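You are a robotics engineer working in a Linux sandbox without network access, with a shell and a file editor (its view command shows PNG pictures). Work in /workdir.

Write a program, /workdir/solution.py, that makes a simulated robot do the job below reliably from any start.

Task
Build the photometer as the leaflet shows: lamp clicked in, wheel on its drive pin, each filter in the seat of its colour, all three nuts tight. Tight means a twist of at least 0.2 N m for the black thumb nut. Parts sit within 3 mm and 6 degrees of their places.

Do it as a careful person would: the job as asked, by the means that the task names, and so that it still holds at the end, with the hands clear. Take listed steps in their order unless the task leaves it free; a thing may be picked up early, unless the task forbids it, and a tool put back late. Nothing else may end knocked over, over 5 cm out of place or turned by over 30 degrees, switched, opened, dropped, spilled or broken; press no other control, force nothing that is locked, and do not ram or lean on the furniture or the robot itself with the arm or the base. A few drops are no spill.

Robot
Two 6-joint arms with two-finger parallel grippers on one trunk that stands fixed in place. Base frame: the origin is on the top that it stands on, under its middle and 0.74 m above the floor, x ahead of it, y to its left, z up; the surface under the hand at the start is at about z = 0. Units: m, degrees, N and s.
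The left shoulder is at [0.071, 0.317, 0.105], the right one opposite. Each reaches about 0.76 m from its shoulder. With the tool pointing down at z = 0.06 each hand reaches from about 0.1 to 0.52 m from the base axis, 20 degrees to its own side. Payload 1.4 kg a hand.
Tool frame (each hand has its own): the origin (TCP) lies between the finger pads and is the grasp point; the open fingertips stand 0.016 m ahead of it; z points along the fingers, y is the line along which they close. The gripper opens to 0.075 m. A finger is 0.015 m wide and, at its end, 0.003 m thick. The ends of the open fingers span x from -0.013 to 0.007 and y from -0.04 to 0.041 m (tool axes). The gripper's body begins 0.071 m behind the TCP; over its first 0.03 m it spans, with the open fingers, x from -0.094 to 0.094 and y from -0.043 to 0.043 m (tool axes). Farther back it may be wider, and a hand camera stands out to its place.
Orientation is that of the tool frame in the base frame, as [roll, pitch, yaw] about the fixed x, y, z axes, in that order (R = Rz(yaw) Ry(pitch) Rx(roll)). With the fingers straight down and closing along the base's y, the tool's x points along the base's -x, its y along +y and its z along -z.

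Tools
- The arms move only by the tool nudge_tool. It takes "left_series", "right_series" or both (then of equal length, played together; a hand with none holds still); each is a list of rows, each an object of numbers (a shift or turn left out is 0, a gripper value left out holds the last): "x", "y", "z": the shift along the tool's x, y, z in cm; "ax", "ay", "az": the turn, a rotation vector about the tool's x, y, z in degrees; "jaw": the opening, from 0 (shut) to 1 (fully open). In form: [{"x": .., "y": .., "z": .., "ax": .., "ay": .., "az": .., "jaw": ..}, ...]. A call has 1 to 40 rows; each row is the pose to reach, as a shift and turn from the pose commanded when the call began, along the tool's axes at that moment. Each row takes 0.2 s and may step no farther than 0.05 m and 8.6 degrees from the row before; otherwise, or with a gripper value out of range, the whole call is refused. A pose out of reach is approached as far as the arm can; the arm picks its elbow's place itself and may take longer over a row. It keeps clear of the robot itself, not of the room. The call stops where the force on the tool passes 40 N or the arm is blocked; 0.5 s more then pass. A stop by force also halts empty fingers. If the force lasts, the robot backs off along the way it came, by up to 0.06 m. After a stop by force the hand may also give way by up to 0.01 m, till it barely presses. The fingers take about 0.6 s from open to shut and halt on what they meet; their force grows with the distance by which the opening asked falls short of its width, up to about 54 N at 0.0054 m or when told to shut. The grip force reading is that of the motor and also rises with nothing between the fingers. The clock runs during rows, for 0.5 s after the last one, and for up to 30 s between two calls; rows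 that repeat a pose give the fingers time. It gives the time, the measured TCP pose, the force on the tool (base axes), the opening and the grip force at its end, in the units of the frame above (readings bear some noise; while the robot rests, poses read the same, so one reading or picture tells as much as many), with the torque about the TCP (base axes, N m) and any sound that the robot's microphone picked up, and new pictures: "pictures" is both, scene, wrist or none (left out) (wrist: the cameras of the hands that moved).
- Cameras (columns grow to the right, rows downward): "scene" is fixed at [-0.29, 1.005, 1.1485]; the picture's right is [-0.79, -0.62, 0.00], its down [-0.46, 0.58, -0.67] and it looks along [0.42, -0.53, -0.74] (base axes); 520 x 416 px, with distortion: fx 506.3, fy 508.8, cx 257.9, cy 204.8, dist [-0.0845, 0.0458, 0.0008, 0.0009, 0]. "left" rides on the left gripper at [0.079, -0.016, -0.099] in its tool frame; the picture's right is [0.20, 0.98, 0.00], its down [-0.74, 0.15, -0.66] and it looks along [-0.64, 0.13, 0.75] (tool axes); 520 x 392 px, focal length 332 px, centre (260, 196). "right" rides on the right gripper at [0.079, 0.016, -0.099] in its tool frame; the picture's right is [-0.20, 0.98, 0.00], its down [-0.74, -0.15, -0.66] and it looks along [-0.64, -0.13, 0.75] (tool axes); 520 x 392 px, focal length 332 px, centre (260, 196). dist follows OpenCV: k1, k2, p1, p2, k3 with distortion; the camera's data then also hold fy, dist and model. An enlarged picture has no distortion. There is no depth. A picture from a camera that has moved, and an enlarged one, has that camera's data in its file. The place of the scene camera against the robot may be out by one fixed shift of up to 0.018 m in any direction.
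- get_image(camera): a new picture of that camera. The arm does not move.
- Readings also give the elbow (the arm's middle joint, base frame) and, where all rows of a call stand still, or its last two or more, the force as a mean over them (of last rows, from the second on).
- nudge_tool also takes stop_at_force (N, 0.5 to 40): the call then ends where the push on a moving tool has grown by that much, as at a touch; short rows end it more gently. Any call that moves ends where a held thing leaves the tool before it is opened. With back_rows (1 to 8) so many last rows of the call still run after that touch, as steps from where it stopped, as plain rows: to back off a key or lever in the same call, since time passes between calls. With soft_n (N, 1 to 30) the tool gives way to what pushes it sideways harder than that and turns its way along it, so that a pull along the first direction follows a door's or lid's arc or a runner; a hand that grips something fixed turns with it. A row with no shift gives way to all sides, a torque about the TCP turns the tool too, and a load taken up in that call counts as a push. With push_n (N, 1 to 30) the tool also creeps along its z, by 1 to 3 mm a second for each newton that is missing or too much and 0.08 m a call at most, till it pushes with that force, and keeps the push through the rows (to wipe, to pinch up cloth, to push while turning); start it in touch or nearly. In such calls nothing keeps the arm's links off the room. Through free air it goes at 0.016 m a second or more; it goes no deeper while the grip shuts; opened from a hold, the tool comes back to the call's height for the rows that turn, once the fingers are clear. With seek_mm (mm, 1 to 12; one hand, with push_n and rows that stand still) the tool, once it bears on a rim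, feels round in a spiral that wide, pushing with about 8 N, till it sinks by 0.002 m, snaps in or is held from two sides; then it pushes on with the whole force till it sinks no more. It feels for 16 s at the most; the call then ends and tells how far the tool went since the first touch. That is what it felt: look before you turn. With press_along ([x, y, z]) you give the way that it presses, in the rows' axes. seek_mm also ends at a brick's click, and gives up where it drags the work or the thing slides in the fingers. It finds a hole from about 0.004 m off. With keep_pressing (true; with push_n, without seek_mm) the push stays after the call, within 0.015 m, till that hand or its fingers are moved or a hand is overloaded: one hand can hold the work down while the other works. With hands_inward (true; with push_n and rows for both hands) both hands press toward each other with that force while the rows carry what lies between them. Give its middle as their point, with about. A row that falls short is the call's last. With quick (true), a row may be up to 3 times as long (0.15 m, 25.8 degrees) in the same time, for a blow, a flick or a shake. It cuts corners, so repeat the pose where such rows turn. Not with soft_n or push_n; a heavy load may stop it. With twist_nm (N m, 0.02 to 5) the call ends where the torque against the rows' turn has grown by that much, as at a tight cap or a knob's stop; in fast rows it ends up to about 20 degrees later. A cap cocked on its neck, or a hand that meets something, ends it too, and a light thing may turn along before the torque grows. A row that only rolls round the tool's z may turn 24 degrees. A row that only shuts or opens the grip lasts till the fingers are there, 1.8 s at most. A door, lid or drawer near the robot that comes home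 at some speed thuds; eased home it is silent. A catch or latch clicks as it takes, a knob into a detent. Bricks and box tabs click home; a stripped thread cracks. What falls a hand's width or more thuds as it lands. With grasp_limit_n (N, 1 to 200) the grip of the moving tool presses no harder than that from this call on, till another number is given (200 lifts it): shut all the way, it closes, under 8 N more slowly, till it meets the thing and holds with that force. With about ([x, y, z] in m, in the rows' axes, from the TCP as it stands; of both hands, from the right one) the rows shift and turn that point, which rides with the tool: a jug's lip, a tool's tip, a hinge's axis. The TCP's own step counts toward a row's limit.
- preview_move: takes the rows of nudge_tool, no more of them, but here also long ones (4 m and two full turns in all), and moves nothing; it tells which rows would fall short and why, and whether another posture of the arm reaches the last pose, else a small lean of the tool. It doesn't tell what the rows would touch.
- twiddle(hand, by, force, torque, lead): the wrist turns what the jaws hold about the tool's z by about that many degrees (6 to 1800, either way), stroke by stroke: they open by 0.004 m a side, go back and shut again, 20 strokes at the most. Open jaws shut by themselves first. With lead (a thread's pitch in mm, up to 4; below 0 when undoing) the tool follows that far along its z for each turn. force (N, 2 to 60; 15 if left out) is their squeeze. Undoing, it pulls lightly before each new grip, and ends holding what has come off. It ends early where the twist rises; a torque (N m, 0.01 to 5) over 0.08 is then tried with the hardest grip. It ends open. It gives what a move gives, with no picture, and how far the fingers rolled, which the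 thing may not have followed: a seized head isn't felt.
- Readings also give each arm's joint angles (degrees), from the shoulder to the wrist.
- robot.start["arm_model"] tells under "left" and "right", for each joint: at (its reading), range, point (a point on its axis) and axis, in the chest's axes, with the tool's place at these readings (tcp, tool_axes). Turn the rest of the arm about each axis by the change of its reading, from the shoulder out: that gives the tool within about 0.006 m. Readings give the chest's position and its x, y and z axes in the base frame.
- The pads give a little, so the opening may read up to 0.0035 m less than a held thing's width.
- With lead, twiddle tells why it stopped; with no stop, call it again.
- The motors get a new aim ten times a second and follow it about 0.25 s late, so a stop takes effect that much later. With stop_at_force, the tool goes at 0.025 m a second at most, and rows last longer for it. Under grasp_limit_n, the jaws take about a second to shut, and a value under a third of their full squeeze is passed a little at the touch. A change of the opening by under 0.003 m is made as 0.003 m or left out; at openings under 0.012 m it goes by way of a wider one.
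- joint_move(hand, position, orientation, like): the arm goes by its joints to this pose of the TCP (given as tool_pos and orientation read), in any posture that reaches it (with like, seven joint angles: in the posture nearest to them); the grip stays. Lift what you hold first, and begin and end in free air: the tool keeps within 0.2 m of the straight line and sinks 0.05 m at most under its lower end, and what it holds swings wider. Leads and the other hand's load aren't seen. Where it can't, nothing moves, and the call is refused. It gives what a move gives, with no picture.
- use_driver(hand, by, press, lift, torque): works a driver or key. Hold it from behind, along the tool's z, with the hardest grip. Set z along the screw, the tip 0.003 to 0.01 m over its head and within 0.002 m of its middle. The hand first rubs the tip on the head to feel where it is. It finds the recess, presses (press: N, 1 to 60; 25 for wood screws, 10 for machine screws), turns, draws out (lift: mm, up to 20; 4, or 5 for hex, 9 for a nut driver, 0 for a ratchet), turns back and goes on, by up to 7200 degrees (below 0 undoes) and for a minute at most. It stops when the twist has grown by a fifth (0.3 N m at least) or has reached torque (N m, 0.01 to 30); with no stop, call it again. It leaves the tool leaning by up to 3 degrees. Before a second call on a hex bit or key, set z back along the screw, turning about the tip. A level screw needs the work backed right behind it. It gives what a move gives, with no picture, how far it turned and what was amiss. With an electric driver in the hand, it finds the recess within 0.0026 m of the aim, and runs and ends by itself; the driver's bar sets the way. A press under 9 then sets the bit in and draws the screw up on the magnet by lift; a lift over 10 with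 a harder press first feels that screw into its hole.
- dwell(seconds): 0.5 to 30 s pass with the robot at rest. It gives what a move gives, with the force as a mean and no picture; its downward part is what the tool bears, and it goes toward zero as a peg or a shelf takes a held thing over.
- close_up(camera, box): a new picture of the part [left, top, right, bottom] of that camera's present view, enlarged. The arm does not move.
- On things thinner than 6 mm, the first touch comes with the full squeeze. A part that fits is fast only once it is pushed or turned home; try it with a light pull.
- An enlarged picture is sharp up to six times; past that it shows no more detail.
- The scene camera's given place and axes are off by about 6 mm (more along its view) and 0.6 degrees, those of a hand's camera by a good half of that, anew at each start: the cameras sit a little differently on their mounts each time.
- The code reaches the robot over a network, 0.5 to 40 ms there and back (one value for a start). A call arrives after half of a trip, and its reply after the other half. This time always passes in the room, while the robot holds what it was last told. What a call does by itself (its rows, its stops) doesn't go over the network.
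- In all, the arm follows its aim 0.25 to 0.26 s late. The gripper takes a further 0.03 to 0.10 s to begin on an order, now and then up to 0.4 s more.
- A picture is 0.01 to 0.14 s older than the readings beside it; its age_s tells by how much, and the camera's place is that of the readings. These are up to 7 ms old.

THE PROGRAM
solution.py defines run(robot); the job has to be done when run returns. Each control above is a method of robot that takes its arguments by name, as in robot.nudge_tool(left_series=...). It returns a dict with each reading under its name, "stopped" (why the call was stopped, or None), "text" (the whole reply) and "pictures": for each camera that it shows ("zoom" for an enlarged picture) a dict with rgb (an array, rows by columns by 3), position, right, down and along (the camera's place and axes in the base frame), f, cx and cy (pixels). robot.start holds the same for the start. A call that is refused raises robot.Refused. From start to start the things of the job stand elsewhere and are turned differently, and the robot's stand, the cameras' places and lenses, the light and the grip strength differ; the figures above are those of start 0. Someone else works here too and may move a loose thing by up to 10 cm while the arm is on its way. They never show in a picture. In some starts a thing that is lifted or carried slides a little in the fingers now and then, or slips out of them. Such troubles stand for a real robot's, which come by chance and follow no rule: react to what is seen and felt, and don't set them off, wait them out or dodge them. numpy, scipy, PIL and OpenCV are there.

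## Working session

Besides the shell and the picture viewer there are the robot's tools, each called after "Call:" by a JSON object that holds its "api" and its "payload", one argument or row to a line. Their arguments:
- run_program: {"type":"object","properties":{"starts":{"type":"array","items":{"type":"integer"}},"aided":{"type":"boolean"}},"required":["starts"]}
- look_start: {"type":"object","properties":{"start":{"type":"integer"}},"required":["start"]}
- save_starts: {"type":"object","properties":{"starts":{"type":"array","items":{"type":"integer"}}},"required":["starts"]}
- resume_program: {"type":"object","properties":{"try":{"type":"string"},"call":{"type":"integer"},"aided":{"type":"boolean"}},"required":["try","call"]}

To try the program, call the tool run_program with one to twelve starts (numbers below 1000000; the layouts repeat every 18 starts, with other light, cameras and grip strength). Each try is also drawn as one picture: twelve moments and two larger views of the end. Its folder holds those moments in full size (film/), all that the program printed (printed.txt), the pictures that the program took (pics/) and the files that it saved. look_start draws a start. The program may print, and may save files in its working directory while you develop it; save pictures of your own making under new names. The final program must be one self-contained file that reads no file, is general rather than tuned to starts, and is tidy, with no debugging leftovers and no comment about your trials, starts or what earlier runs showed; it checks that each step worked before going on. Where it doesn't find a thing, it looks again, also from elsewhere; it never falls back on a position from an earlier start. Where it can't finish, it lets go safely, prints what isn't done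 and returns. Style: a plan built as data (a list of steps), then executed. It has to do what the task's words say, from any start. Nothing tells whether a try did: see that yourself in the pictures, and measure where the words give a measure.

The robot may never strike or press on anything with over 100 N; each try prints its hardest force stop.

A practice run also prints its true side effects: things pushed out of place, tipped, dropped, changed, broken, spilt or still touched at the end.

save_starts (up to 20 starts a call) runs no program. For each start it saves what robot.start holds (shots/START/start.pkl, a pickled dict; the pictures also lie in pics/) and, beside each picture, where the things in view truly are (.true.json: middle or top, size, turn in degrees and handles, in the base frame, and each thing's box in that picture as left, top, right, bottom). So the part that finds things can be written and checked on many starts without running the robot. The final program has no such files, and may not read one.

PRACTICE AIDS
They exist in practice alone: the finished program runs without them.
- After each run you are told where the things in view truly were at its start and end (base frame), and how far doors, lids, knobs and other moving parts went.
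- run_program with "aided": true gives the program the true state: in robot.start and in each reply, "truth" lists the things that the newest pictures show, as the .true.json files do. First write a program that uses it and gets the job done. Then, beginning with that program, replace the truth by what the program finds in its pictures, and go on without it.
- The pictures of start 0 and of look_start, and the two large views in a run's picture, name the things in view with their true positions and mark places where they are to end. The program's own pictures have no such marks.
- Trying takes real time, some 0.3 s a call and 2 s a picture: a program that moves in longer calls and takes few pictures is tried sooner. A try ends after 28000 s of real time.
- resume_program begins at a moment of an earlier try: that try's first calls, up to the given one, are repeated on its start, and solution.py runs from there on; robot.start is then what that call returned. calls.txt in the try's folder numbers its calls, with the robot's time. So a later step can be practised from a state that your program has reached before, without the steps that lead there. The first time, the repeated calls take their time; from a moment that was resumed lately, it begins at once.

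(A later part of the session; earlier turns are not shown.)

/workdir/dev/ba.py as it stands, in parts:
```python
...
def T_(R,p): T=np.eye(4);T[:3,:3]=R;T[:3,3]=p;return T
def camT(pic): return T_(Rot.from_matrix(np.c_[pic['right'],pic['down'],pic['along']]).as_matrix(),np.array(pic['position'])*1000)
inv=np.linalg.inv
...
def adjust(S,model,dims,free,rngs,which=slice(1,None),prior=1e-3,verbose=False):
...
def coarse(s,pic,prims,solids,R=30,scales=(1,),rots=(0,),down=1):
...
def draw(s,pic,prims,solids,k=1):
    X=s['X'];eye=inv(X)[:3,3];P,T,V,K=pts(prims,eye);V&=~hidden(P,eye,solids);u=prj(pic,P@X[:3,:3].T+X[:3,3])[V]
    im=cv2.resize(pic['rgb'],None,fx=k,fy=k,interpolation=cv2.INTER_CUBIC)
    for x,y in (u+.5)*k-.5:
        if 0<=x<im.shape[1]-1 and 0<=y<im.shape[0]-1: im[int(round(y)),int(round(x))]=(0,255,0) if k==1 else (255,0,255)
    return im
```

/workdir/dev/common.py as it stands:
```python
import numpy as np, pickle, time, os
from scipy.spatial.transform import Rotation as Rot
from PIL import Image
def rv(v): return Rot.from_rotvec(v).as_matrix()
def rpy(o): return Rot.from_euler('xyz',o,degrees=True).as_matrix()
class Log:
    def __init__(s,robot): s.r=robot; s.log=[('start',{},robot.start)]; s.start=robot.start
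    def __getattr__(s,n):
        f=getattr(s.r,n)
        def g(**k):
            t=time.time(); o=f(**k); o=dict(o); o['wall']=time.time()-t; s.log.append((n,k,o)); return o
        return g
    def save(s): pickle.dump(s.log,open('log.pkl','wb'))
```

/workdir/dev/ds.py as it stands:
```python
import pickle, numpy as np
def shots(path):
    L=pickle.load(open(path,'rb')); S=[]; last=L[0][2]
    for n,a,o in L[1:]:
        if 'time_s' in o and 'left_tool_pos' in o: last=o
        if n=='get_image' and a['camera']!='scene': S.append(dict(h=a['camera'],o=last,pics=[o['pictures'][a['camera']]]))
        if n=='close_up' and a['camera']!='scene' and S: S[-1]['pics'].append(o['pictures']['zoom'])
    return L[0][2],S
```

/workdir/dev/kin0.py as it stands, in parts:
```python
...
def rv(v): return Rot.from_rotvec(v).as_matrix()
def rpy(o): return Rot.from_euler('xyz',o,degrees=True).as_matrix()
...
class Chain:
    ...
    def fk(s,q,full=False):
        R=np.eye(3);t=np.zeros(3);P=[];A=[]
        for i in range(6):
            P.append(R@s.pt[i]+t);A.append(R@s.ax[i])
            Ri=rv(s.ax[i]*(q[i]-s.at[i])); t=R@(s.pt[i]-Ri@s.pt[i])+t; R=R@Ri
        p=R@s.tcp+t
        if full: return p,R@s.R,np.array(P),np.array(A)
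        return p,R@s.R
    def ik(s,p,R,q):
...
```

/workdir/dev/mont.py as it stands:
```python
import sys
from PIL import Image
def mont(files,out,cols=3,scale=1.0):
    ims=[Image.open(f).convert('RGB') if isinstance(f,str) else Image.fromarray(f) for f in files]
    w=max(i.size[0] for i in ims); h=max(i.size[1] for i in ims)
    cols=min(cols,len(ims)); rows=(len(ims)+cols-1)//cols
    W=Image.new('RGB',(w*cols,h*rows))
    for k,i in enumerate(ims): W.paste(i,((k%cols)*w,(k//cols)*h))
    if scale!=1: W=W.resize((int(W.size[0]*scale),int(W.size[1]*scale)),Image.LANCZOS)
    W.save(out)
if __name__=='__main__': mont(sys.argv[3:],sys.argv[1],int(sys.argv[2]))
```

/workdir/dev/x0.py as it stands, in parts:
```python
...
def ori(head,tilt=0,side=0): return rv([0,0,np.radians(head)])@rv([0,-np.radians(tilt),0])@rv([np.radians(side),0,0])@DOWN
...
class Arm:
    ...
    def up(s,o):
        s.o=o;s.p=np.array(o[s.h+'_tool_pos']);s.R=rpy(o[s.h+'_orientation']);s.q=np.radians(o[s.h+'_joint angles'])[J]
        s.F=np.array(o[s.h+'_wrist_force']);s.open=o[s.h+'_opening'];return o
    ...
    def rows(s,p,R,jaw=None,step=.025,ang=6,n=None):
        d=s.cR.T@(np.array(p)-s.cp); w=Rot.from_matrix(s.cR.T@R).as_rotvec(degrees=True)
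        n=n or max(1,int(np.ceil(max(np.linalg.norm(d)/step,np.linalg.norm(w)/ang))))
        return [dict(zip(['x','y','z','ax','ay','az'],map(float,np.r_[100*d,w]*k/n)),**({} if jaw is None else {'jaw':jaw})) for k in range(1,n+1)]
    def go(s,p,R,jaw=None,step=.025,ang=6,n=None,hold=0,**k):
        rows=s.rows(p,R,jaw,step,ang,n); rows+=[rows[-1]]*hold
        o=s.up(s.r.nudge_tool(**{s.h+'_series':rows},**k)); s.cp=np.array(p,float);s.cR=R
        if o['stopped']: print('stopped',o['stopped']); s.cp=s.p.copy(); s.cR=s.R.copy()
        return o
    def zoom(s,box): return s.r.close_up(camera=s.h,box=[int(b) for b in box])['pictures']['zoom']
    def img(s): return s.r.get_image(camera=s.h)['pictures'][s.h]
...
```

```bash
cd /workdir/dev; cat > an2.py <<'E'
from ba import *
import pickle
from kin0 import Chain,J
from scipy.optimize import least_squares
am,S=pickle.load(open('cal7.pkl','rb'));del S[4]
for h in('right','left'):
    c=Chain(am[h]);SS=[s for s in S if s['h']==h];E0=SS[0]['E'].copy();E0[:3,3]=np.mean([s['E'][:3,3] for s in SS],0)
    def grav(q):
        p,R,P,A=c.fk(q,True);com=[(P[1]+P[2])/2,(P[2]+P[3])/2,P[4],P[5]+R[:,2]*.04+R[:,0]*.01];m=[1.4,1.,.7,.8];first=[1,2,3,5]
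        return np.array([sum(A[j]@np.cross(cm-P[j],[0,0,-9.81*mm]) for cm,mm,f in zip(com,m,first) if f>=j) for j in range(6)])
    for s in SS: s['g']=grav(s['q'])
    print(np.array([s['g'] for s in SS])[::3])
    for name,use in[('off+E',[1]*12+[0]*18),('+world',[1]*18+[0]*12),('+grav',[1]*12+[1,1,1,0,0,1]+[1]*6+[0]*6),('+gain',[1]*12+[1,1,1,0,0,1]+[0]*6+[1]*6),('all',[1]*30)]:
        use=np.array(use)
        def res(x,show=False):
            x=x*use;out=[]
            for s in SS:
                p,R=c.fk(s['q']+np.radians(x[:6]+x[18:24]*s['g']+x[24:30]*(s['q']-SS[len(SS)//2]['q'])))
                Tm=T_(rv(np.radians(x[15:18])),x[12:15])@T_(R,p*1000)@E0@T_(rv(np.radians(x[9:12])),x[6:9])
                out.append(np.r_[Tm[:3,3]-s['true'][:3,3],3*Rot.from_matrix(Tm[:3,:3]@s['true'][:3,:3].T).as_rotvec(degrees=True)])
            return np.array(out) if show else np.r_[np.ravel(out),x*.05]
        x=least_squares(res,np.zeros(30)).x;r=res(x,True)/[1,1,1,3,3,3]
        print(h,name,'rms',r.std(0));print('   ',x[:6],x[6:12],x[12:18],x[18:24],x[24:])
        if name=='+world': print(r)
E
python3 an2.py
```

```text
[[ 0.    5.82  5.53  0.61  0.14 -0.01]
 [ 0.    6.87  5.28  0.51  0.02 -0.01]
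 [ 0.    7.53  5.23  0.5   0.06 -0.01]
 [ 0.    6.59  5.57  0.63 -0.08  0.01]
 [ 0.    7.52  5.33  0.51 -0.06  0.01]]
right off+E rms [0.62 1.03 1.01 0.26 0.15 0.13]
    [ 1.33 -1.03  2.32 -2.56  0.88  2.96] [ 2.01  1.36  3.28 -0.05  0.7  -0.53] [-1.39 -0.26  6.61 -0.67  0.5   3.84] [-1.19  5.75 -4.14 -2.74 -0.09 -1.78] [ 1.59 -4.07  2.54  5.01 -1.28 -0.51]
right +world rms [0.49 0.29 0.32 0.08 0.08 0.13]
    [ 0.96  0.59 -0.18 -1.3  -0.17  2.11] [ 1.74  0.04  5.02 -0.04  0.86 -0.71] [-0.03 -1.41 -4.5  -0.29 -0.93 -0.93] [16.51 12.87 12.01  3.92  5.17 13.03] [6.35 5.07 5.42 0.88 1.76 0.94]
[[ 0.03  0.47 -0.23 -0.06  0.06 -0.07]
 [-0.91  0.08 -0.39 -0.    0.03  0.18]
 [ 0.98 -0.47 -0.48 -0.01 -0.03 -0.18]
 [-0.35 -0.23  0.68  0.05  0.15  0.19]
 [ 0.13 -0.17  0.02  0.    0.05 -0.04]
 [-0.45  0.13  0.25  0.1  -0.04  0.08]
 [ 0.5   0.19 -0.32 -0.11  0.04  0.09]
 [ 0.62 -0.1  -0.26 -0.01 -0.1  -0.06]
 [-0.46  0.33 -0.01  0.01 -0.08  0.2 ]
 [-0.57  0.51 -0.07  0.18  0.1   0.19]
 [ 0.17 -0.11  0.06 -0.01  0.13 -0.07]
 [-0.05 -0.19  0.15  0.08  0.02 -0.19]
 [-0.21  0.17  0.61  0.03 -0.17 -0.06]
 [ 0.38 -0.48  0.06 -0.18  0.01 -0.06]
 [ 0.19 -0.13 -0.05  0.09  0.01 -0.11]]
right +grav rms [0.51 0.31 0.72 0.12 0.11 0.13]
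    [ 1.57  0.42  2.57 -1.62  0.72  2.04] [ 1.75  1.39  3.52 -0.06  0.95 -0.75] [-0.96  2.17 -3.61 -0.64  1.22 -1.51] [ 0.   -0.03 -0.48  0.46 -0.69 -2.1 ] [19.43  6.22 40.28  4.08 11.51  1.99]
right +gain rms [0.54 0.29 0.69 0.12 0.11 0.12]
    [ 1.57  0.18 -0.08 -1.3   0.79  2.06] [ 1.76  1.69  3.23 -0.04  0.92 -0.74] [-0.93  2.01 -4.22  7.88 11.31 -1.49] [-14.46  12.19  17.9   -8.63   2.78  11.75] [-0.13 -0.37 -0.6  -0.5   0.55  0.01]
right all rms [0.45 0.23 0.26 0.07 0.07 0.12]
    [ 0.7  -0.48  2.08 -1.66 -0.24  2.13] [ 1.75  1.13  3.91  0.01  0.85 -0.7 ] [ 0.01 -1.05 -3.44  0.19 -1.4  -0.73] [-0.    0.23 -0.4   0.4   1.42 -4.67] [-0.8  -1.88 -0.11 -0.17  0.03  0.03]
[[ 0.    6.04  5.42  0.48 -0.16  0.01]
 [ 0.    8.03  5.21  0.38  0.04 -0.  ]
 [ 0.    7.11  5.22  0.39  0.09 -0.01]
 [ 0.    6.42  5.46  0.53 -0.09 -0.02]]
left off+E rms [0.75 0.3  0.59 0.14 0.15 0.18]
    [ 0.87 -0.22  0.49 -0.22  1.41  1.17] [ 0.19 -1.67 -4.19  0.29  0.43 -0.89] [14.87  6.01 -2.57 -1.74 -0.01  3.59] [11.79  2.41  0.08 -3.54 -2.64 -2.1 ] [-0.37 -1.39  4.49 -0.27  6.27  3.64]
left +world rms [0.43 0.34 0.16 0.07 0.07 0.15]
    [ 0.18 -0.18 -0.51  0.15  0.12  0.57] [ 0.4  -1.04 -4.53  0.39  0.31 -0.85] [ 0.68  3.51 -8.46  1.13 -0.67  0.23] [19.56 -7.13 -2.49 -0.97 14.57 -5.02] [10.57  2.98  9.23  2.03 27.86 23.35]
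[[ 0.31 -0.45 -0.17  0.07  0.07 -0.17]
 [-0.06  0.36 -0.03 -0.07 -0.    0.11]
 [-0.27 -0.15  0.13  0.07 -0.05 -0.11]
 [-0.24  0.71  0.39  0.02 -0.06  0.16]
 [-0.12 -0.04 -0.24  0.   -0.13 -0.17]
 [ 0.58 -0.35 -0.07 -0.13  0.06  0.18]
 [ 0.73 -0.34  0.01 -0.04  0.14  0.22]
 [-0.87 -0.05 -0.02  0.08  0.01 -0.11]
 [ 0.06  0.04  0.02 -0.04 -0.03 -0.02]
 [-0.13  0.26 -0.   -0.03 -0.   -0.1 ]]
left +grav rms [0.5  0.4  0.46 0.05 0.06 0.18]
    [ 0.62 -0.66 -4.01 -0.25  1.31  0.31] [ 0.52 -2.88 -2.82  0.39  0.29 -0.83] [-1.01 -4.    0.75 -1.35  6.52  0.78] [-0.    0.07  0.77  0.54  1.1   2.93] [10.55 18.66 10.22  3.9   1.56  1.3 ]
left +gain rms [0.5  0.23 0.4  0.06 0.09 0.14]
    [ 1.06  0.56 -0.95  0.41  1.35  0.27] [ 0.51 -0.68 -4.88  0.34  0.26 -0.83] [-0.81 -2.1  -3.55  9.34 -1.74  1.21] [  9.06 -11.99  19.37  -9.09  32.32  18.02] [-1.3   0.52  1.15  0.81 -0.53 -0.01]
left all rms [0.38 0.2  0.11 0.06 0.05 0.09]
    [ 0.   -0.45 -0.97 -0.68  0.09  0.34] [ 0.51 -1.06 -4.64  0.48  0.32 -0.84] [ 0.28  1.3  -3.4   0.27 -1.29  0.23] [-0.    0.25  0.15  0.84  2.03  4.86] [-1.15 -1.51  0.11  0.73  0.35  0.02]
```

```bash
cd /workdir/dev; cat > ba_parts.py <<'E'
from ba import *
import pickle
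st,S=shots('/workdir/runs/006_start7/log.pkl')
TR={t['name']:t for t in st['truth']}
def rev(spec):
    def m(d):
        g=lambda v:d[v] if isinstance(v,str) else v
        return [(p[0],0,0,*map(g,p[1:]),60 if p[0]!='sil' else 12) for p in spec],[]
    return m
P={
'plug':([16,17],(213,-207,4),[('near',9,0),('sil',9,1,13),('near',9,'z1'),('rim','r2','h'),('rim','r3','h3')],dict(z1=14.5,r2=7.5,h=16,r3=5,h3=16.2)),
'diff':([18,19],(281,-233,4),[('near',13,0),('sil',13,1,12),('rim',13,'h')],dict(h=13.)),
'spacer':([20,21],(300,-279,4),[('near',9,0),('sil',9,2,46),('rim',9,'h'),('rim','r2','h'),('rim','r3','h3')],dict(h=48.,r2=5.5,r3=4.5,h3=47.)),
'nut':([22,23],(254,-299,4),[('rim',8,'h'),('rim','r2','h'),('near','r0',0),('far','r0','z1'),('near','r1','h2')],dict(h=14.,r2=4.8,r0=14.6,z1=12.5,r1=13.4,h2=14.)),
'vial':([24,25],(404,-113,0),[('near','r0',0),('sil','r0',2,28),('near','r0','z1'),('rim','r2','h'),('sil',16,38,50)],dict(r0=14.,z1=32.,r2=14.7,h=53.)),
'filter':([45,46,47,48],None,[('near',10,0),('sil',10,1,14),('far',10,'z1'),('near',10,'z1'),('rim','r2','h')],dict(z1=15.4,r2=7.,h=16.)),
'hood':([49],(162,438,0),[('near',23,0),('sil',23,2,58),('far',23,'z1'),('near','r1','h'),('rim','r2','h2')],dict(z1=60.,r1=21.,h=62.,r2=12.,h2=62.)),
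}
ims=[]
for name,(ids,pos,spec,D) in P.items():
    SS=[S[i] for i in ids];m=rev(spec)
    for k,s in enumerate(SS):
        p=pos or [(224,236,4),(232,285,4)][k//2]
        s['X']=inv(camT(s['pics'][0]))@T_(np.eye(3),p);s['damp']=[1e-2]*5+[1e3]
        coarse(s,s['pics'][1],*m(D),R=150,scales=np.arange(.88,1.13,.03),down=2)
    adjust(SS,m,D,[],[8,8,6,6]);print(name)
    adjust(SS,m,D,list(D),[8,8,6,6,4,4,3,3,2,2,2],verbose=True,prior=.1)
    for s in SS: Wd=camT(s['pics'][0])@s['X'];print('   ',Wd[:3,3],np.degrees(Wd[:2,2]),s['n'],s['med'])
    s=SS[-1];ims.append(draw(s,s['pics'][1],*m(D)))
def wheel(d):
    g=type('o',(),d);p=[('far',0,0,66,g.t,150),('near',0,0,66,0,150),('rim',0,0,g.hr,g.hh,60),('rim',0,0,g.br,g.hh,30),('sil',0,0,g.hr,g.t+1,18,6),('rim',0,-g.py,g.p1,g.pz,24),('rim',0,-g.py,g.p2,g.pz,20)]
    for k in range(8):
        a=np.radians(g.a0+45*k);x,y=48*np.cos(a),48*np.sin(a);x*=g.R/48;y*=g.R/48
        p+=[('rim',x,y,g.ro,g.sz,50),('near',x,y,g.ri,g.sz,50),('far',x,y,g.ri2,g.sz2,50),('near',x,y,g.ro,g.t,50),('far',x,y,g.rh,g.t,30),('far',x,y,g.ri2,g.t,40)]
    return p,[(0,0,12,4,20)]
D=dict(t=4.,hr=13.,hh=20.,br=4.3,py=22.5,p1=5.,p2=3.,pz=4.3,a0=0.,R=48.,ro=14.,sz=9.,ri=11.3,ri2=10.5,sz2=8.,rh=6.)
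SS=[S[i] for i in(43,44,51)]
for s in SS:
    s['X']=inv(camT(s['pics'][0]))@T_(rv([0,0,np.radians(-79)]),(419,363,0))
    coarse(s,s['pics'][0],*wheel(D),R=40,scales=np.arange(.9,1.11,.025),rots=(-4,-2,0,2,4))
adjust(SS,wheel,D,[],[8,8,6,6]);adjust(SS,wheel,D,list(D),[8,8,6,6,4,4,3,3,2,2,2],verbose=True,prior=.1)
ims.append(draw(SS[0],SS[0]['pics'][1],*wheel(D)))
mont(ims,'/workdir/v/a.png',4)
E
python3 ba_parts.py
```

```text
plug
0:0.16 1:0.16 2:0.12 3:0.12 4:0.06
z1=14.80(0.06) r2=7.78(0.01) h=16.04(0.05) r3=5.00(0.01) h3=16.20(0.05)
    [ 208.38 -214.37    9.49] [1.72 0.81] 187 0.0862679407000729
    [ 215.98 -217.34    6.4 ] [1.23 0.43] 186 0.1019413508474723
diff
0:0.11 1:0.18 2:0.11
h=12.98(0.04)
    [ 274.84 -237.88    8.77] [1.83 0.67] 100 0.11794207990168948
    [ 281.34 -241.32    5.86] [1.14 0.59] 95 0.12920109927655266
spacer
0:0.83 1:1.54 2:1.20 3:0.89 4:0.95
h=47.02(1.07) r2=5.33(0.04) r3=4.87(0.04) h3=46.37(1.07)
    [ 339.89 -287.14   -1.72] [-12.66   5.51] 29 1.1673799157142664
    [ 311.5  -293.39  -16.76] [3.92 7.05] 53 0.9885607911273742
nut
0:0.07 1:0.09 2:1.33 3:1.01 4:1.16
h=12.40(0.07) r2=4.81(0.01) r0=14.78(0.03) z1=10.74(0.10) r1=13.59(0.06) h2=12.07(0.13)
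    [ 250.57 -307.55   -2.95] [1.86 0.5 ] 155 0.2028100118040907
    [ 260.37 -301.48   -2.31] [1.37 0.46] 155 0.12139016389846584
vial
0:0.75 1:0.13 2:0.12 3:0.60 4:0.19
r0=14.52(0.02) z1=30.64(0.32) r2=15.61(0.03) h=52.70(0.34)
    [ 398.92 -119.52    5.29] [1.28 0.66] 119 0.27178228646515534
    [ 406.61 -122.56    2.12] [0.84 0.32] 107 0.2379951104521763
filter
0:0.11 1:0.15 2:0.18 3:0.09 4:0.06
z1=14.32(0.03) r2=6.94(0.00) h=14.89(0.04)
    [224.51 229.62   2.01] [0.55 0.8 ] 166 0.05432850122454601
    [228.04 238.03   3.84] [ 0.78 -0.5 ] 159 0.0711647570133143
    [234.24 279.96   1.94] [0.47 0.56] 158 0.11195947229862804
    [235.24 288.93   3.68] [ 0.84 -0.52] 151 0.116397440433514
hood
0:0.08 1:0.07 2:0.09 3:0.06 4:0.03
z1=60.13(0.35) r1=21.02(0.11) h=62.09(0.64) r2=12.05(0.03) h2=62.41(0.41)
    [167.33 439.6   -2.11] [ 0.28 -0.36] 137 0.0444378033280417
0:0.07 1:0.05 2:0.05 3:0.07 4:0.23 5:0.04 6:0.05 7:0.07 8:0.68 9:0.04 10:0.08 11:0.08 12:0.06 13:0.14 14:0.62 15:0.04 16:0.05 17:0.08 18:0.11 19:0.10 20:0.66 21:0.05 22:0.05 23:0.04 24:0.11 25:0.07 26:0.77 27:0.04 28:0.32 29:0.05 30:0.10 31:0.04 32:0.87 33:0.03 34:0.07 35:0.10 36:0.08 37:0.07 38:1.12 39:0.04 40:0.17 41:0.14 42:0.19 43:0.12 44:1.37 45:0.04 46:1.79 47:0.24 48:0.13 49:0.07 50:0.53 51:0.04 52:0.06 53:0.05 54:0.17
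t=4.24(0.68) hr=15.09(0.01) hh=20.22(0.68) br=4.56(0.02) py=22.54(0.03) p1=5.26(0.02) p2=3.37(0.02) pz=4.35(0.68) a0=0.02(0.06) R=48.08(0.01) ro=13.90(0.01) sz=9.20(0.68) ri=10.90(0.02) ri2=10.39(0.01) sz2=8.17(0.68) rh=5.83(0.02)
```

View /workdir/v/a.png

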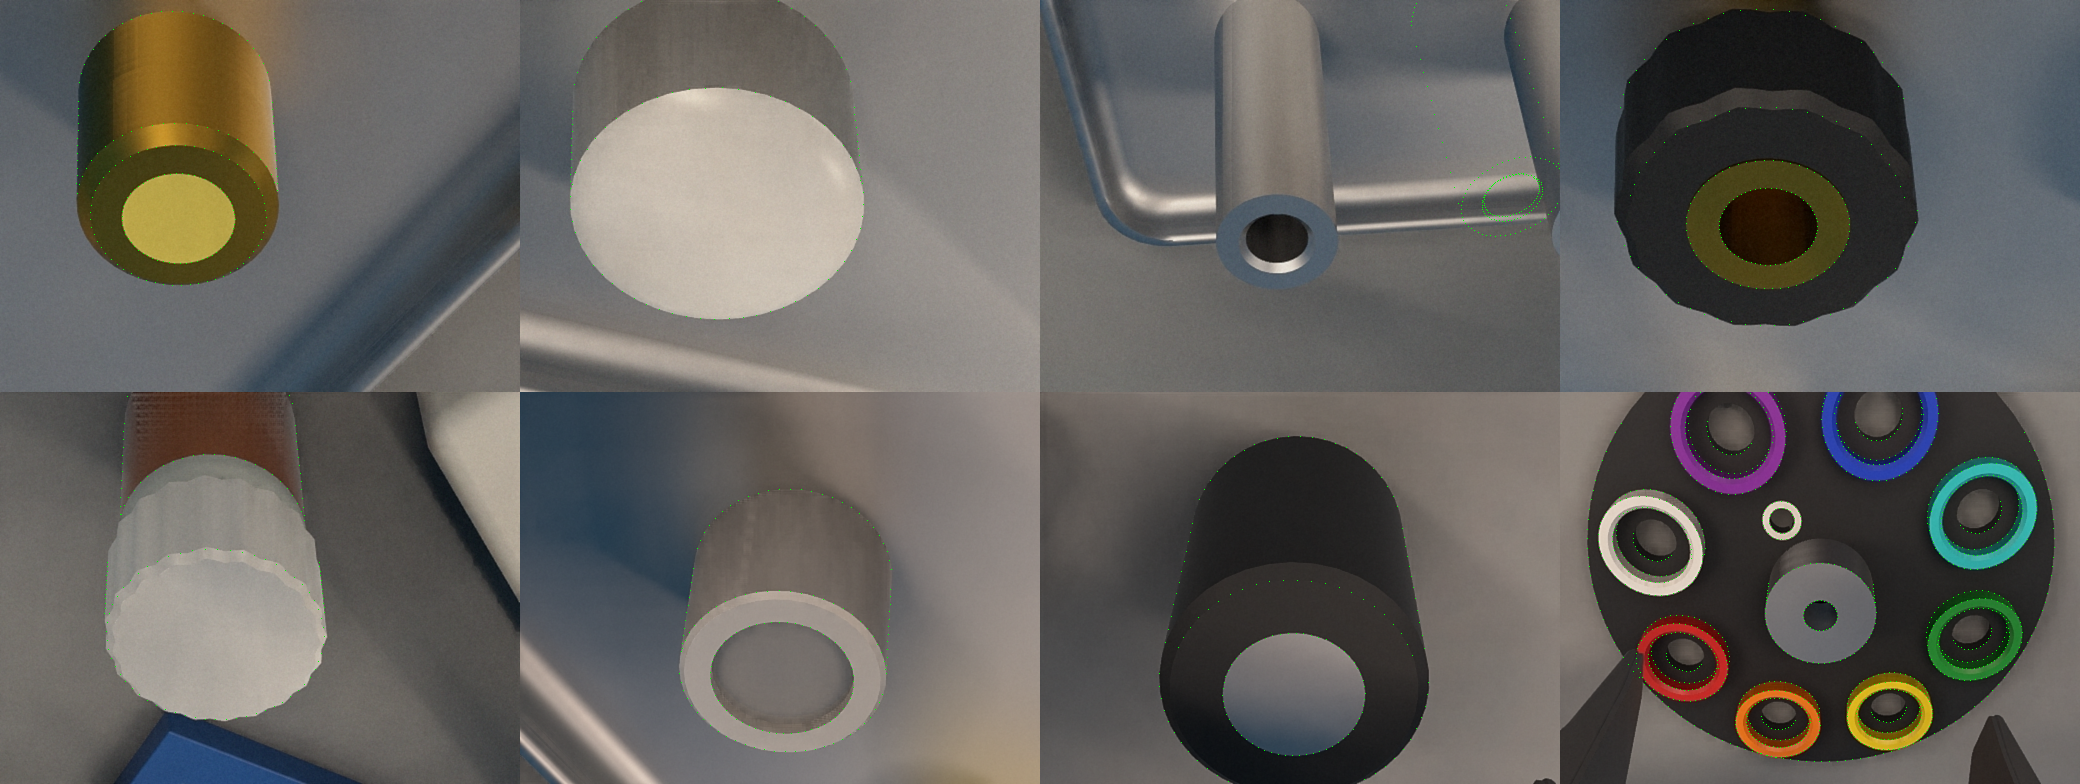

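```bash
cd /workdir/dev; python3 - <<'E'
import json,glob
seen={}
for f in glob.glob('/workdir/shots/*/pics/*.true.json'):
    for t in json.load(open(f))['things']: seen.setdefault(t['name'],(t['size'],t['foot_top_z']))
print({k:v for k,v in seen.items() if 'colour' not in k})
E
cat > ba_parts2.py <<'E'
exec(open('ba_parts.py').read().split("P={")[0])
P={
'spacer':([20,21],(320,-325,4),[('near','r0',0),('sil','r0',2,46),('rim','r0',48),('rim','r2',48),('rim','r3','h3')],dict(r0=8.7,r2=5.3,r3=4.4,h3=47.)),
'nut':([22,23],(254,-299,4),[('rim',7.5,'h'),('rim','r2','h'),('near','r0',0),('far','r0','z1'),('near','r1','h2')],dict(h=11.6,r2=4.5,r0=13.9,z1=10.1,r1=12.7,h2=11.3)),
}
ims=[]
exec("for name,"+open('ba_parts.py').read().split("for name,")[1].split("def wheel")[0])
def bridge(d):
    g=type('o',(),d);p=[]
    for s in(1,-1):
        p+=[('line',(s*g.w,-76,g.t),(s*g.w,-22,g.t),25),('line',(s*g.w,76,g.t),(s*g.w,22,g.t),25),('line',(-16,s*80,g.t),(16,s*80,g.t),14),('rim',0,s*g.py,g.hr,g.t,24),('line',(s*g.w,-76,0),(s*g.w,76,0),40,(s,0,0))]
    p+=[('rim',0,0,g.ro,g.h,80),('rim',0,0,g.ri,g.h,70),('far',0,0,g.ri2,g.h2,70),('near',0,0,g.ro,g.t,60),('sil',0,0,g.ro,g.t+1,23,6),('far',0,0,g.ri2,g.t,60)]
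    return p,[(0,0,17.5,5,24)]
D=dict(w=19.,t=6.,py=66.,hr=4.6,ro=18.3,h=24.,ri=15.8,ri2=15.,h2=23.)
def bm(d):
    p,s=bridge(d); return p,[]
SS=[S[i] for i in(26,0,4,5,6,7,8,9,10,12,35,36,37)]
for s in SS:
    s['X']=inv(camT(s['pics'][0]))@T_(rv([0,0,np.radians(23)]),(439,14,0))
    coarse(s,s['pics'][0],*bm(D),R=25,scales=np.arange(.95,1.06,.025),rots=(-2,0,2))
adjust(SS,bm,D,[],[8,8,6,6,4,4]);SS=[s for s in SS if s['n']>120];adjust(SS,bm,D,list(D),[6,6,4,4,3,3,2,2,2],verbose=True,prior=.1)
print([(s['n'],round(s['med'],2)) for s in SS])
ims.append(draw(SS[0],SS[0]['pics'][1],*bm(D)));ims.append(draw(S[6],S[6]['pics'][5],*bm(D)))
mont(ims,'/workdir/v/a.png',4)
E
python3 ba_parts2.py
```

```text
{'white lamp diffuser': ([0.026, 0.026, 0.014], [0.004, 0.019]), 'filter wheel': ([0.132, 0.132, 0.02], [0.0, 0.02]), 'spacer tube': ([0.018, 0.017, 0.048], [0.004, 0.052]), 'blue vial bridge': ([0.038, 0.16, 0.024], [0.0, 0.024]), 'brown standard vial': ([0.032, 0.032, 0.053], [0.0, 0.053]), 'black sensor hood': ([0.046, 0.046, 0.062], [0.0, 0.062]), 'brass lamp plug': ([0.018, 0.018, 0.016], [0.004, 0.02]), 'black thumb nut': ([0.027, 0.026, 0.016], [0.004, 0.02]), 'steel parts tray': ([0.22, 0.125, 0.012], [0.0, 0.012])}
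spacer
0:0.06 1:0.10 2:0.18 3:0.14 4:0.11
r0=9.00(0.05) r2=5.66(0.03) r3=4.62(0.03) h3=46.87(0.02)
    [ 312.34 -325.88    8.41] [1.99 0.3 ] 216 0.12949309498073147
    [ 317.3  -331.01    5.75] [1.36 0.54] 210 0.12710106372833987
nut
0:0.07 1:0.09 2:1.22 3:1.02 4:1.15
h=11.60(0.06) r2=4.50(0.01) r0=13.86(0.03) z1=10.03(0.09) r1=12.75(0.06) h2=11.29(0.12)
    [ 247.55 -303.17    7.64] [1.86 0.5 ] 155 0.19717388600110636
    [ 254.49 -304.58    6.24] [1.37 0.47] 154 0.12486455962062627
0:0.06 1:0.10 2:0.08 3:0.16 5:0.20 6:0.17 7:0.05 8:0.18 9:0.07 10:0.14 11:0.27 12:0.10 13:0.55 14:0.45 15:0.64
w=18.96(0.01) t=7.34(0.02) py=66.10(0.02) hr=4.95(0.01) ro=18.60(0.01) h=23.69(0.02) ri=16.07(0.01) ri2=15.20(0.02) h2=22.51(0.03)
[(339, np.float64(0.18)), (373, np.float64(0.2)), (407, np.float64(0.17)), (395, np.float64(0.14)), (360, np.float64(0.15)), (341, np.float64(0.14)), (294, np.float64(0.14)), (452, np.float64(0.13)), (336, np.float64(0.16)), (383, np.float64(0.15)), (178, np.float64(0.2)), (455, np.float64(0.2)), (302, np.float64(0.12))]
```

View /workdir/v/a.png

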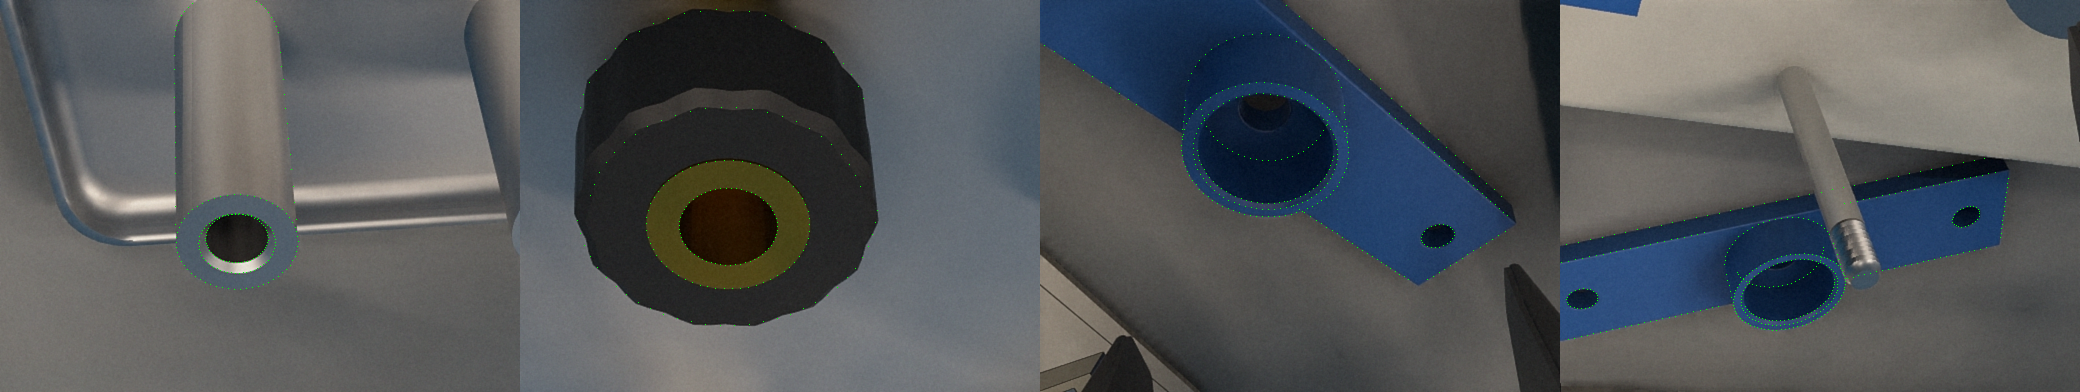

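```bash
cd /workdir
python3 -c "
import sys; sys.path.insert(0,'dev')
from kin0 import *
np.set_printoptions(precision=3,suppress=True,linewidth=170)
L=pickle.load(open('runs/005_start7/log.pkl','rb'))
c=Chain(L[0][2]['arm_model']['right'])
p=np.array([.33,-.04,.15]);R=rpy([180,15,-135]);q=c.at
D=[];Tq=[]
for n,a,o in L[1:]:
    if n=='nudge_tool':
        r=a['right_series'][-1]; p=p+R@np.array([r.get(x,0) for x in 'xyz'])/100
    if n in('nudge_tool',):
        qr=np.radians(o['right_joint angles'])[J]
        qc,_=c.ik(p,R,qr); pp,RR,P,A=c.fk(qr,True)
        Jm=np.vstack([np.cross(A,pp-P).T,A.T]); D.append(qr-qc); Tq.append(Jm.T@np.r_[o['right_wrist_force'],o['right_ft_torque']])
D=np.array(D);Tq=np.array(Tq)
for j in range(6):
    k,b=np.polyfit(D[:,j],Tq[:,j],1); print(j,round(k,1),round(b,3),np.corrcoef(D[:,j],Tq[:,j])[0,1].round(2),'tau sd',Tq[:,j].std().round(3),'max',abs(Tq[:,j]).max().round(2))
print(np.c_[np.degrees(D),Tq][:24])
"
```

```text
0 56.0 -0.106 0.34 tau sd 0.225 max 0.56
1 -67.6 0.236 -0.33 tau sd 0.656 max 1.15
2 144.7 0.108 0.41 tau sd 1.387 max 2.25
3 -61.3 0.143 -0.49 tau sd 0.983 max 1.67
4 8.3 -0.013 0.21 tau sd 0.111 max 0.3
5 6.9 -0.009 0.79 tau sd 0.057 max 0.11
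[[ 0.19   0.34  -0.297  0.645 -0.218  0.549  0.25   0.175 -0.184 -0.262 -0.149  0.06 ]
 [ 0.193  0.583 -0.581  0.787 -0.217  0.552  0.067 -0.471 -1.779 -1.456 -0.11   0.068]
 [ 0.096  0.424 -0.363  0.727 -0.216  0.554 -0.294 -0.609 -1.807 -1.366  0.045 -0.004]
 [ 0.199  0.265  0.057  0.466 -0.215  0.457  0.014 -0.771 -1.985 -1.416 -0.093  0.063]
 [ 0.202  0.505 -0.32   0.503 -0.215  0.46  -0.126 -0.188 -1.082 -0.921 -0.028  0.047]
 [ 0.204  0.544 -0.395  0.54  -0.214  0.463  0.263 -0.295 -1.546 -1.289 -0.158  0.092]
 [ 0.207  0.383 -0.268  0.574 -0.213  0.465 -0.094 -0.64  -2.017 -1.534 -0.013  0.021]
 [ 0.21   0.32  -0.139  0.608 -0.212  0.468 -0.088 -0.405 -1.783 -1.437  0.03   0.032]
 [ 0.107  0.183 -0.068  0.474 -0.213  0.465  0.259  0.946  1.441  0.79  -0.171  0.057]
 [ 0.204  0.044  0.105  0.34  -0.214  0.463 -0.083  0.691  1.629  1.161 -0.015  0.016]
 [ 0.102 -0.195  0.181  0.201 -0.216  0.459  0.018  0.77   1.838  1.299 -0.069 -0.   ]
 [ 0.199 -0.134 -0.043  0.065 -0.115  0.457  0.19   0.758  1.989  1.506 -0.155  0.034]
 [ 0.096 -0.175 -0.162 -0.075 -0.114  0.455  0.037  1.07   2.01   1.278 -0.041  0.055]
 [ 0.093 -0.118  0.02  -0.215 -0.115  0.452 -0.149  1.006  1.998  1.297 -0.013  0.048]
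 [ 0.19  -0.06  -0.297 -0.255 -0.118  0.449  0.335  0.903  1.928  1.29  -0.236  0.076]
 [ 0.087 -0.103 -0.111 -0.298 -0.118  0.446  0.223  0.916  1.918  1.277 -0.131  0.078]
 [ 0.085 -0.347  0.279 -0.443 -0.117  0.445 -0.182  0.931  1.893  1.245  0.045  0.011]
 [ 0.082 -0.093 -0.031 -0.388 -0.12   0.441 -0.026  1.055  2.113  1.394 -0.064  0.041]
 [ 0.18  -0.338  0.363 -0.536 -0.118  0.439 -0.371  0.398  1.346  1.078  0.082 -0.019]
 [ 0.077 -0.187  0.161 -0.486 -0.119  0.436 -0.09   1.094  2.246  1.503 -0.006  0.004]
 [ 0.074 -0.235  0.358 -0.535 -0.12   0.434  0.01   1.103  2.199  1.494 -0.071  0.032]
 [ 0.072 -0.284  0.26  -0.488 -0.12   0.431  0.345  1.116  2.009  1.255 -0.18   0.081]
 [ 0.069 -0.235  0.364 -0.54  -0.121  0.428  0.303  1.064  2.186  1.496 -0.197  0.097]
 [ 0.066 -0.285  0.568 -0.694 -0.122  0.426 -0.342  0.568  2.025  1.65   0.097  0.008]]
```

```bash
cd /workdir; cat > solution.py <<'E'
import sys; sys.path.insert(0,'/workdir/dev')
from x0 import *
np.set_printoptions(precision=2,suppress=True,linewidth=170)
def run(robot):
    r=Log(robot)
    try:
        a=Arm(r,'right'); b=Arm(r,'left')
        a.go([.3,-.25,.15],ori(0)); a.go([.24,-.03,.14],ori(0),jaw=.3,hold=3)
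        b.go([.28,.3,.17],ori(-30,20)); b.go([.24,.2,.19],ori(-90,45)); b.go([.24,.05,.175],ori(-90,45),hold=2)
        Image.fromarray(b.img()['rgb']).save('s0.png'); Image.fromarray(b.zoom([160,60,360,210])['rgb']).save('s1.png')
        a.go([.24,-.03,.14],ori(90),jaw=.3,hold=3)
        Image.fromarray(b.img()['rgb']).save('s2.png'); Image.fromarray(b.zoom([160,60,360,210])['rgb']).save('s3.png')
        b.go([.24,.2,.19],ori(-90,45)); b.go([.3,.3,.15],ori(0))
        def rep(tag):
            qc=a.c.ik(a.cp,a.cR,a.q)[0]; qa=a.c.ik(a.p,a.R,a.q)[0]
            print(tag,'dq',np.degrees(qa-qc),'p',a.p*1000,'F',a.o.get('right_mean force',a.F),a.o['right_ft_torque'])
        R=ori(60); P=np.array([.235,.085,.075])
        a.go([.235,.085,.14],R,jaw=0); a.go(P,R,hold=2); rep('at')
        for k in range(4): a.go(P,R,hold=k*2); rep('same')
        for k in range(6): a.go(P+[0,0,.02],R); a.go(P,R,step=.01); rep('down')
        q0=a.c.ik(P,R,a.q)[0]
        for k in range(6):
            a.go(P+[0,0,.02],R); rows=[]
            for amp in [0,.8,-.65,.5,-.35,.2,-.1,0]:
                rows+=a.rows(*a.c.fk(q0+amp*np.radians([.3,.6,-.8,1.3,.4,1])),n=1)
            a.up(r.nudge_tool(right_series=rows)); a.cp=P.copy(); a.cR=R; rep('dither')
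        for z in [.055,.05,.045,.04,.035,.03,.02,.01,0,-.01,.01,.03,.05,.06]:
            a.go([P[0],P[1],z],R,step=.01,hold=3); rep(f'z{z}')
        a.go([P[0],P[1],.051],R); rep('pre')
        o=a.up(r.nudge_tool(right_series=[dict(z=0)]*15,push_n=15)); print({k:v for k,v in o.items() if 'left' not in k and k not in('text','truth','pictures')})
        o=a.up(r.nudge_tool(right_series=[dict(z=0)]*3)); print(a.p,a.F)
        o=a.up(r.nudge_tool(right_series=[dict(z=-1),dict(z=-2)])); print(a.p,a.F)
    finally: r.save()
E
```

```text
(no output)
```

Call:
{"api": "run_program", "payload": {
  "starts": [7]
}}

```text
start 7: the program ran to its end; ended at 86 s after 60 calls; force stops 5, the hardest at 49 N; side effects: ph base is still touched; picture: runs/007_start7/film.png
truly, at the start (base frame, m): white lamp diffuser middle [0.281, -0.233, 0.011], turned -67.0 degrees; filter wheel middle [0.419, 0.363, 0.01], turned -79.0 degrees; red colour filter middle [0.224, 0.236, 0.012], turned -100.0 degrees; orange colour filter middle [0.181, 0.294, 0.012], turned -100.0 degrees; yellow colour filter middle [0.241, 0.334, 0.012], turned -100.0 degrees; green colour filter middle [0.164, 0.195, 0.012], turned -100.0 degrees; teal colour filter middle [0.19, 0.343, 0.012], turned -100.0 degrees; blue colour filter middle [0.216, 0.186, 0.012], turned -100.0 degrees; purple colour filter middle [0.173, 0.244, 0.012], turned -100.0 degrees; white colour filter middle [0.232, 0.285, 0.012], turned -100.0 degrees; spacer tube middle [0.3, -0.279, 0.028], turned -67.0 degrees; spacer tube middle [0.32, -0.325, 0.028], turned -67.0 degrees; blue vial bridge middle [0.439, 0.014, 0.012], turned 23.0 degrees; brown standard vial middle [0.404, -0.113, 0.027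], turned -6.0 degrees; black sensor hood middle [0.162, 0.438, 0.031], turned 1.0 degrees; brass lamp plug middle [0.213, -0.207, 0.012], turned -67.0 degrees
truly, at the end (base frame, m): white lamp diffuser middle [0.281, -0.233, 0.011], turned -67.0 degrees; filter wheel middle [0.419, 0.363, 0.01], turned -79.0 degrees; red colour filter middle [0.187, 0.304, 0.012], turned -92.0 degrees; yellow colour filter middle [0.192, 0.405, 0.012], turned -93.0 degrees; green colour filter middle [0.134, 0.256, 0.012], turned -92.0 degrees; blue colour filter middle [0.185, 0.253, 0.012], turned -93.0 degrees; purple colour filter middle [0.136, 0.307, 0.012], turned -92.0 degrees; white colour filter middle [0.189, 0.354, 0.012], turned -93.0 degrees; spacer tube middle [0.3, -0.279, 0.028], turned -67.0 degrees; spacer tube middle [0.32, -0.325, 0.028], turned -67.0 degrees; blue vial bridge middle [0.439, 0.014, 0.012], turned 23.0 degrees; brown standard vial middle [0.404, -0.113, 0.027], turned -6.0 degrees; brass lamp plug middle [0.213, -0.207, 0.012], turned -67.0 degrees; black thumb nut middle [0.233, -0.253, 0.012], turned -67.0 degrees; black thumb nut middle [0.252, -0.299, 0.012], turned -67.0 degrees; black thumb nut middle [0.272, -0.345, 0.012], turned -67.0 degrees
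7] [-0.24, -0.45, -0.02]
z0.02 dq [-25.6  -15.71  22.22  -3.53  -2.21  55.19] p [319.8 -28.7  41. ] F [2.23, -2.98, 34.36] [-0.17, -0.35, -0.05]
stopped stopped in row 2 (right hand): the force on the tool passed its limit at 49 N (the readings are from after the stop); the commanded pose is now the measured one
z0.01 dq [0. 0. 0. 0. 0. 0.] p [319.8 -30.4  47.9] F [-0.4 -4.4 14.3] [-0.08, -0.19, -0.01]
stopped stopped in row 6 (right hand): the force on the tool passed its limit at 44 N (the readings are from after the stop); the commanded pose is now the measured one
z0 dq [0. 0. 0. 0. 0. 0.] p [317.6 -36.   48.8] F [-1.1 -4.6 13.8] [0.39, -0.57, -0.03]
stopped stopped in row 6 (right hand): the force on the tool passed its limit at 46 N (the readings are from after the stop); the commanded pose is now the measured one
z-0.01 dq [0. 0. 0. 0. 0. 0.] p [328.8 -54.2  52.1] F [ 1.9 -0.3 10.4] [0.48, -0.27, 0.0]
stopped stopped in row 10 (right hand): the force on the tool passed its limit at 41 N (the readings are from after the stop); the commanded pose is now the measured one
z0.01 dq [0. 0. 0. 0. 0. 0.] p [320.3 -31.   57.2] F [ 1.1  3.7 10.1] [0.33, -0.13, 0.03]
stopped stopped in row 16 (right hand): the force on the tool passed its limit at 42 N (the readings are from after the stop); the commanded pose is now the measured one
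z0.03 dq [0. 0. 0. 0. 0. 0.] p [303.    9.5  65.3] F [ 6.2 -1.3  3. ] [0.15, 0.28, -0.21]
z0.05 dq [-0.98 -0.4  -0.38  2.7  11.69 -0.49] p [268.2  58.6  59.1] F [15.58, -14.62, 8.78] [0.63, 0.4, -0.62]
z0.06 dq [-0.35  0.06  0.34 -0.16  5.5  -0.33] p [251.7  76.3  58.6] F [7.06, -12.88, -4.6] [0.08, 0.1, -0.26]
pre dq [-0.3   0.1  -0.83  1.18  5.38 -0.28] p [250.6  75.8  54.6] F [13.3  0.1  8.8] [0.42, 0.53, -0.38]
{'stopped': None, 'time_s': 83.9, 'right_tool_pos': [0.2507, 0.0762, 0.0523], 'right_orientation': [-174.7, 0.5, -120.1], 'right_wrist_force': [10.6, -6.8, 13.9], 'right_mean force': [12.51, -1.9, 14.45], 'right_ft_torque': [0.69, 0.36, -0.37], 'right_opening': 0.0, 'right_grasp_force': 0.0, 'right_joint angles': [64.7, 47.0, 0.0, 55.1, 77.9, 95.4, 4.8], 'right_elbow': [0.151, -0.1069, 0.2851], "right joints allow a turn about the tool's z of": [110.0, -130.0], 'chest position': [-0.0001, 0.0, 0.1048], 'chest axes': [[1.0, 0.0, 0.0001], [0.0, 1.0, 0.0001], [-0.0001, -0.0001, 1.0]], 'stops so far': '5, the hardest at 49 N', 'wall': 3.536893129348755}
[0.25 0.08 0.05] [11.2 -4.9 13.9]
[0.25 0.08 0.06] [  5.5 -10.5  -6.9]
```

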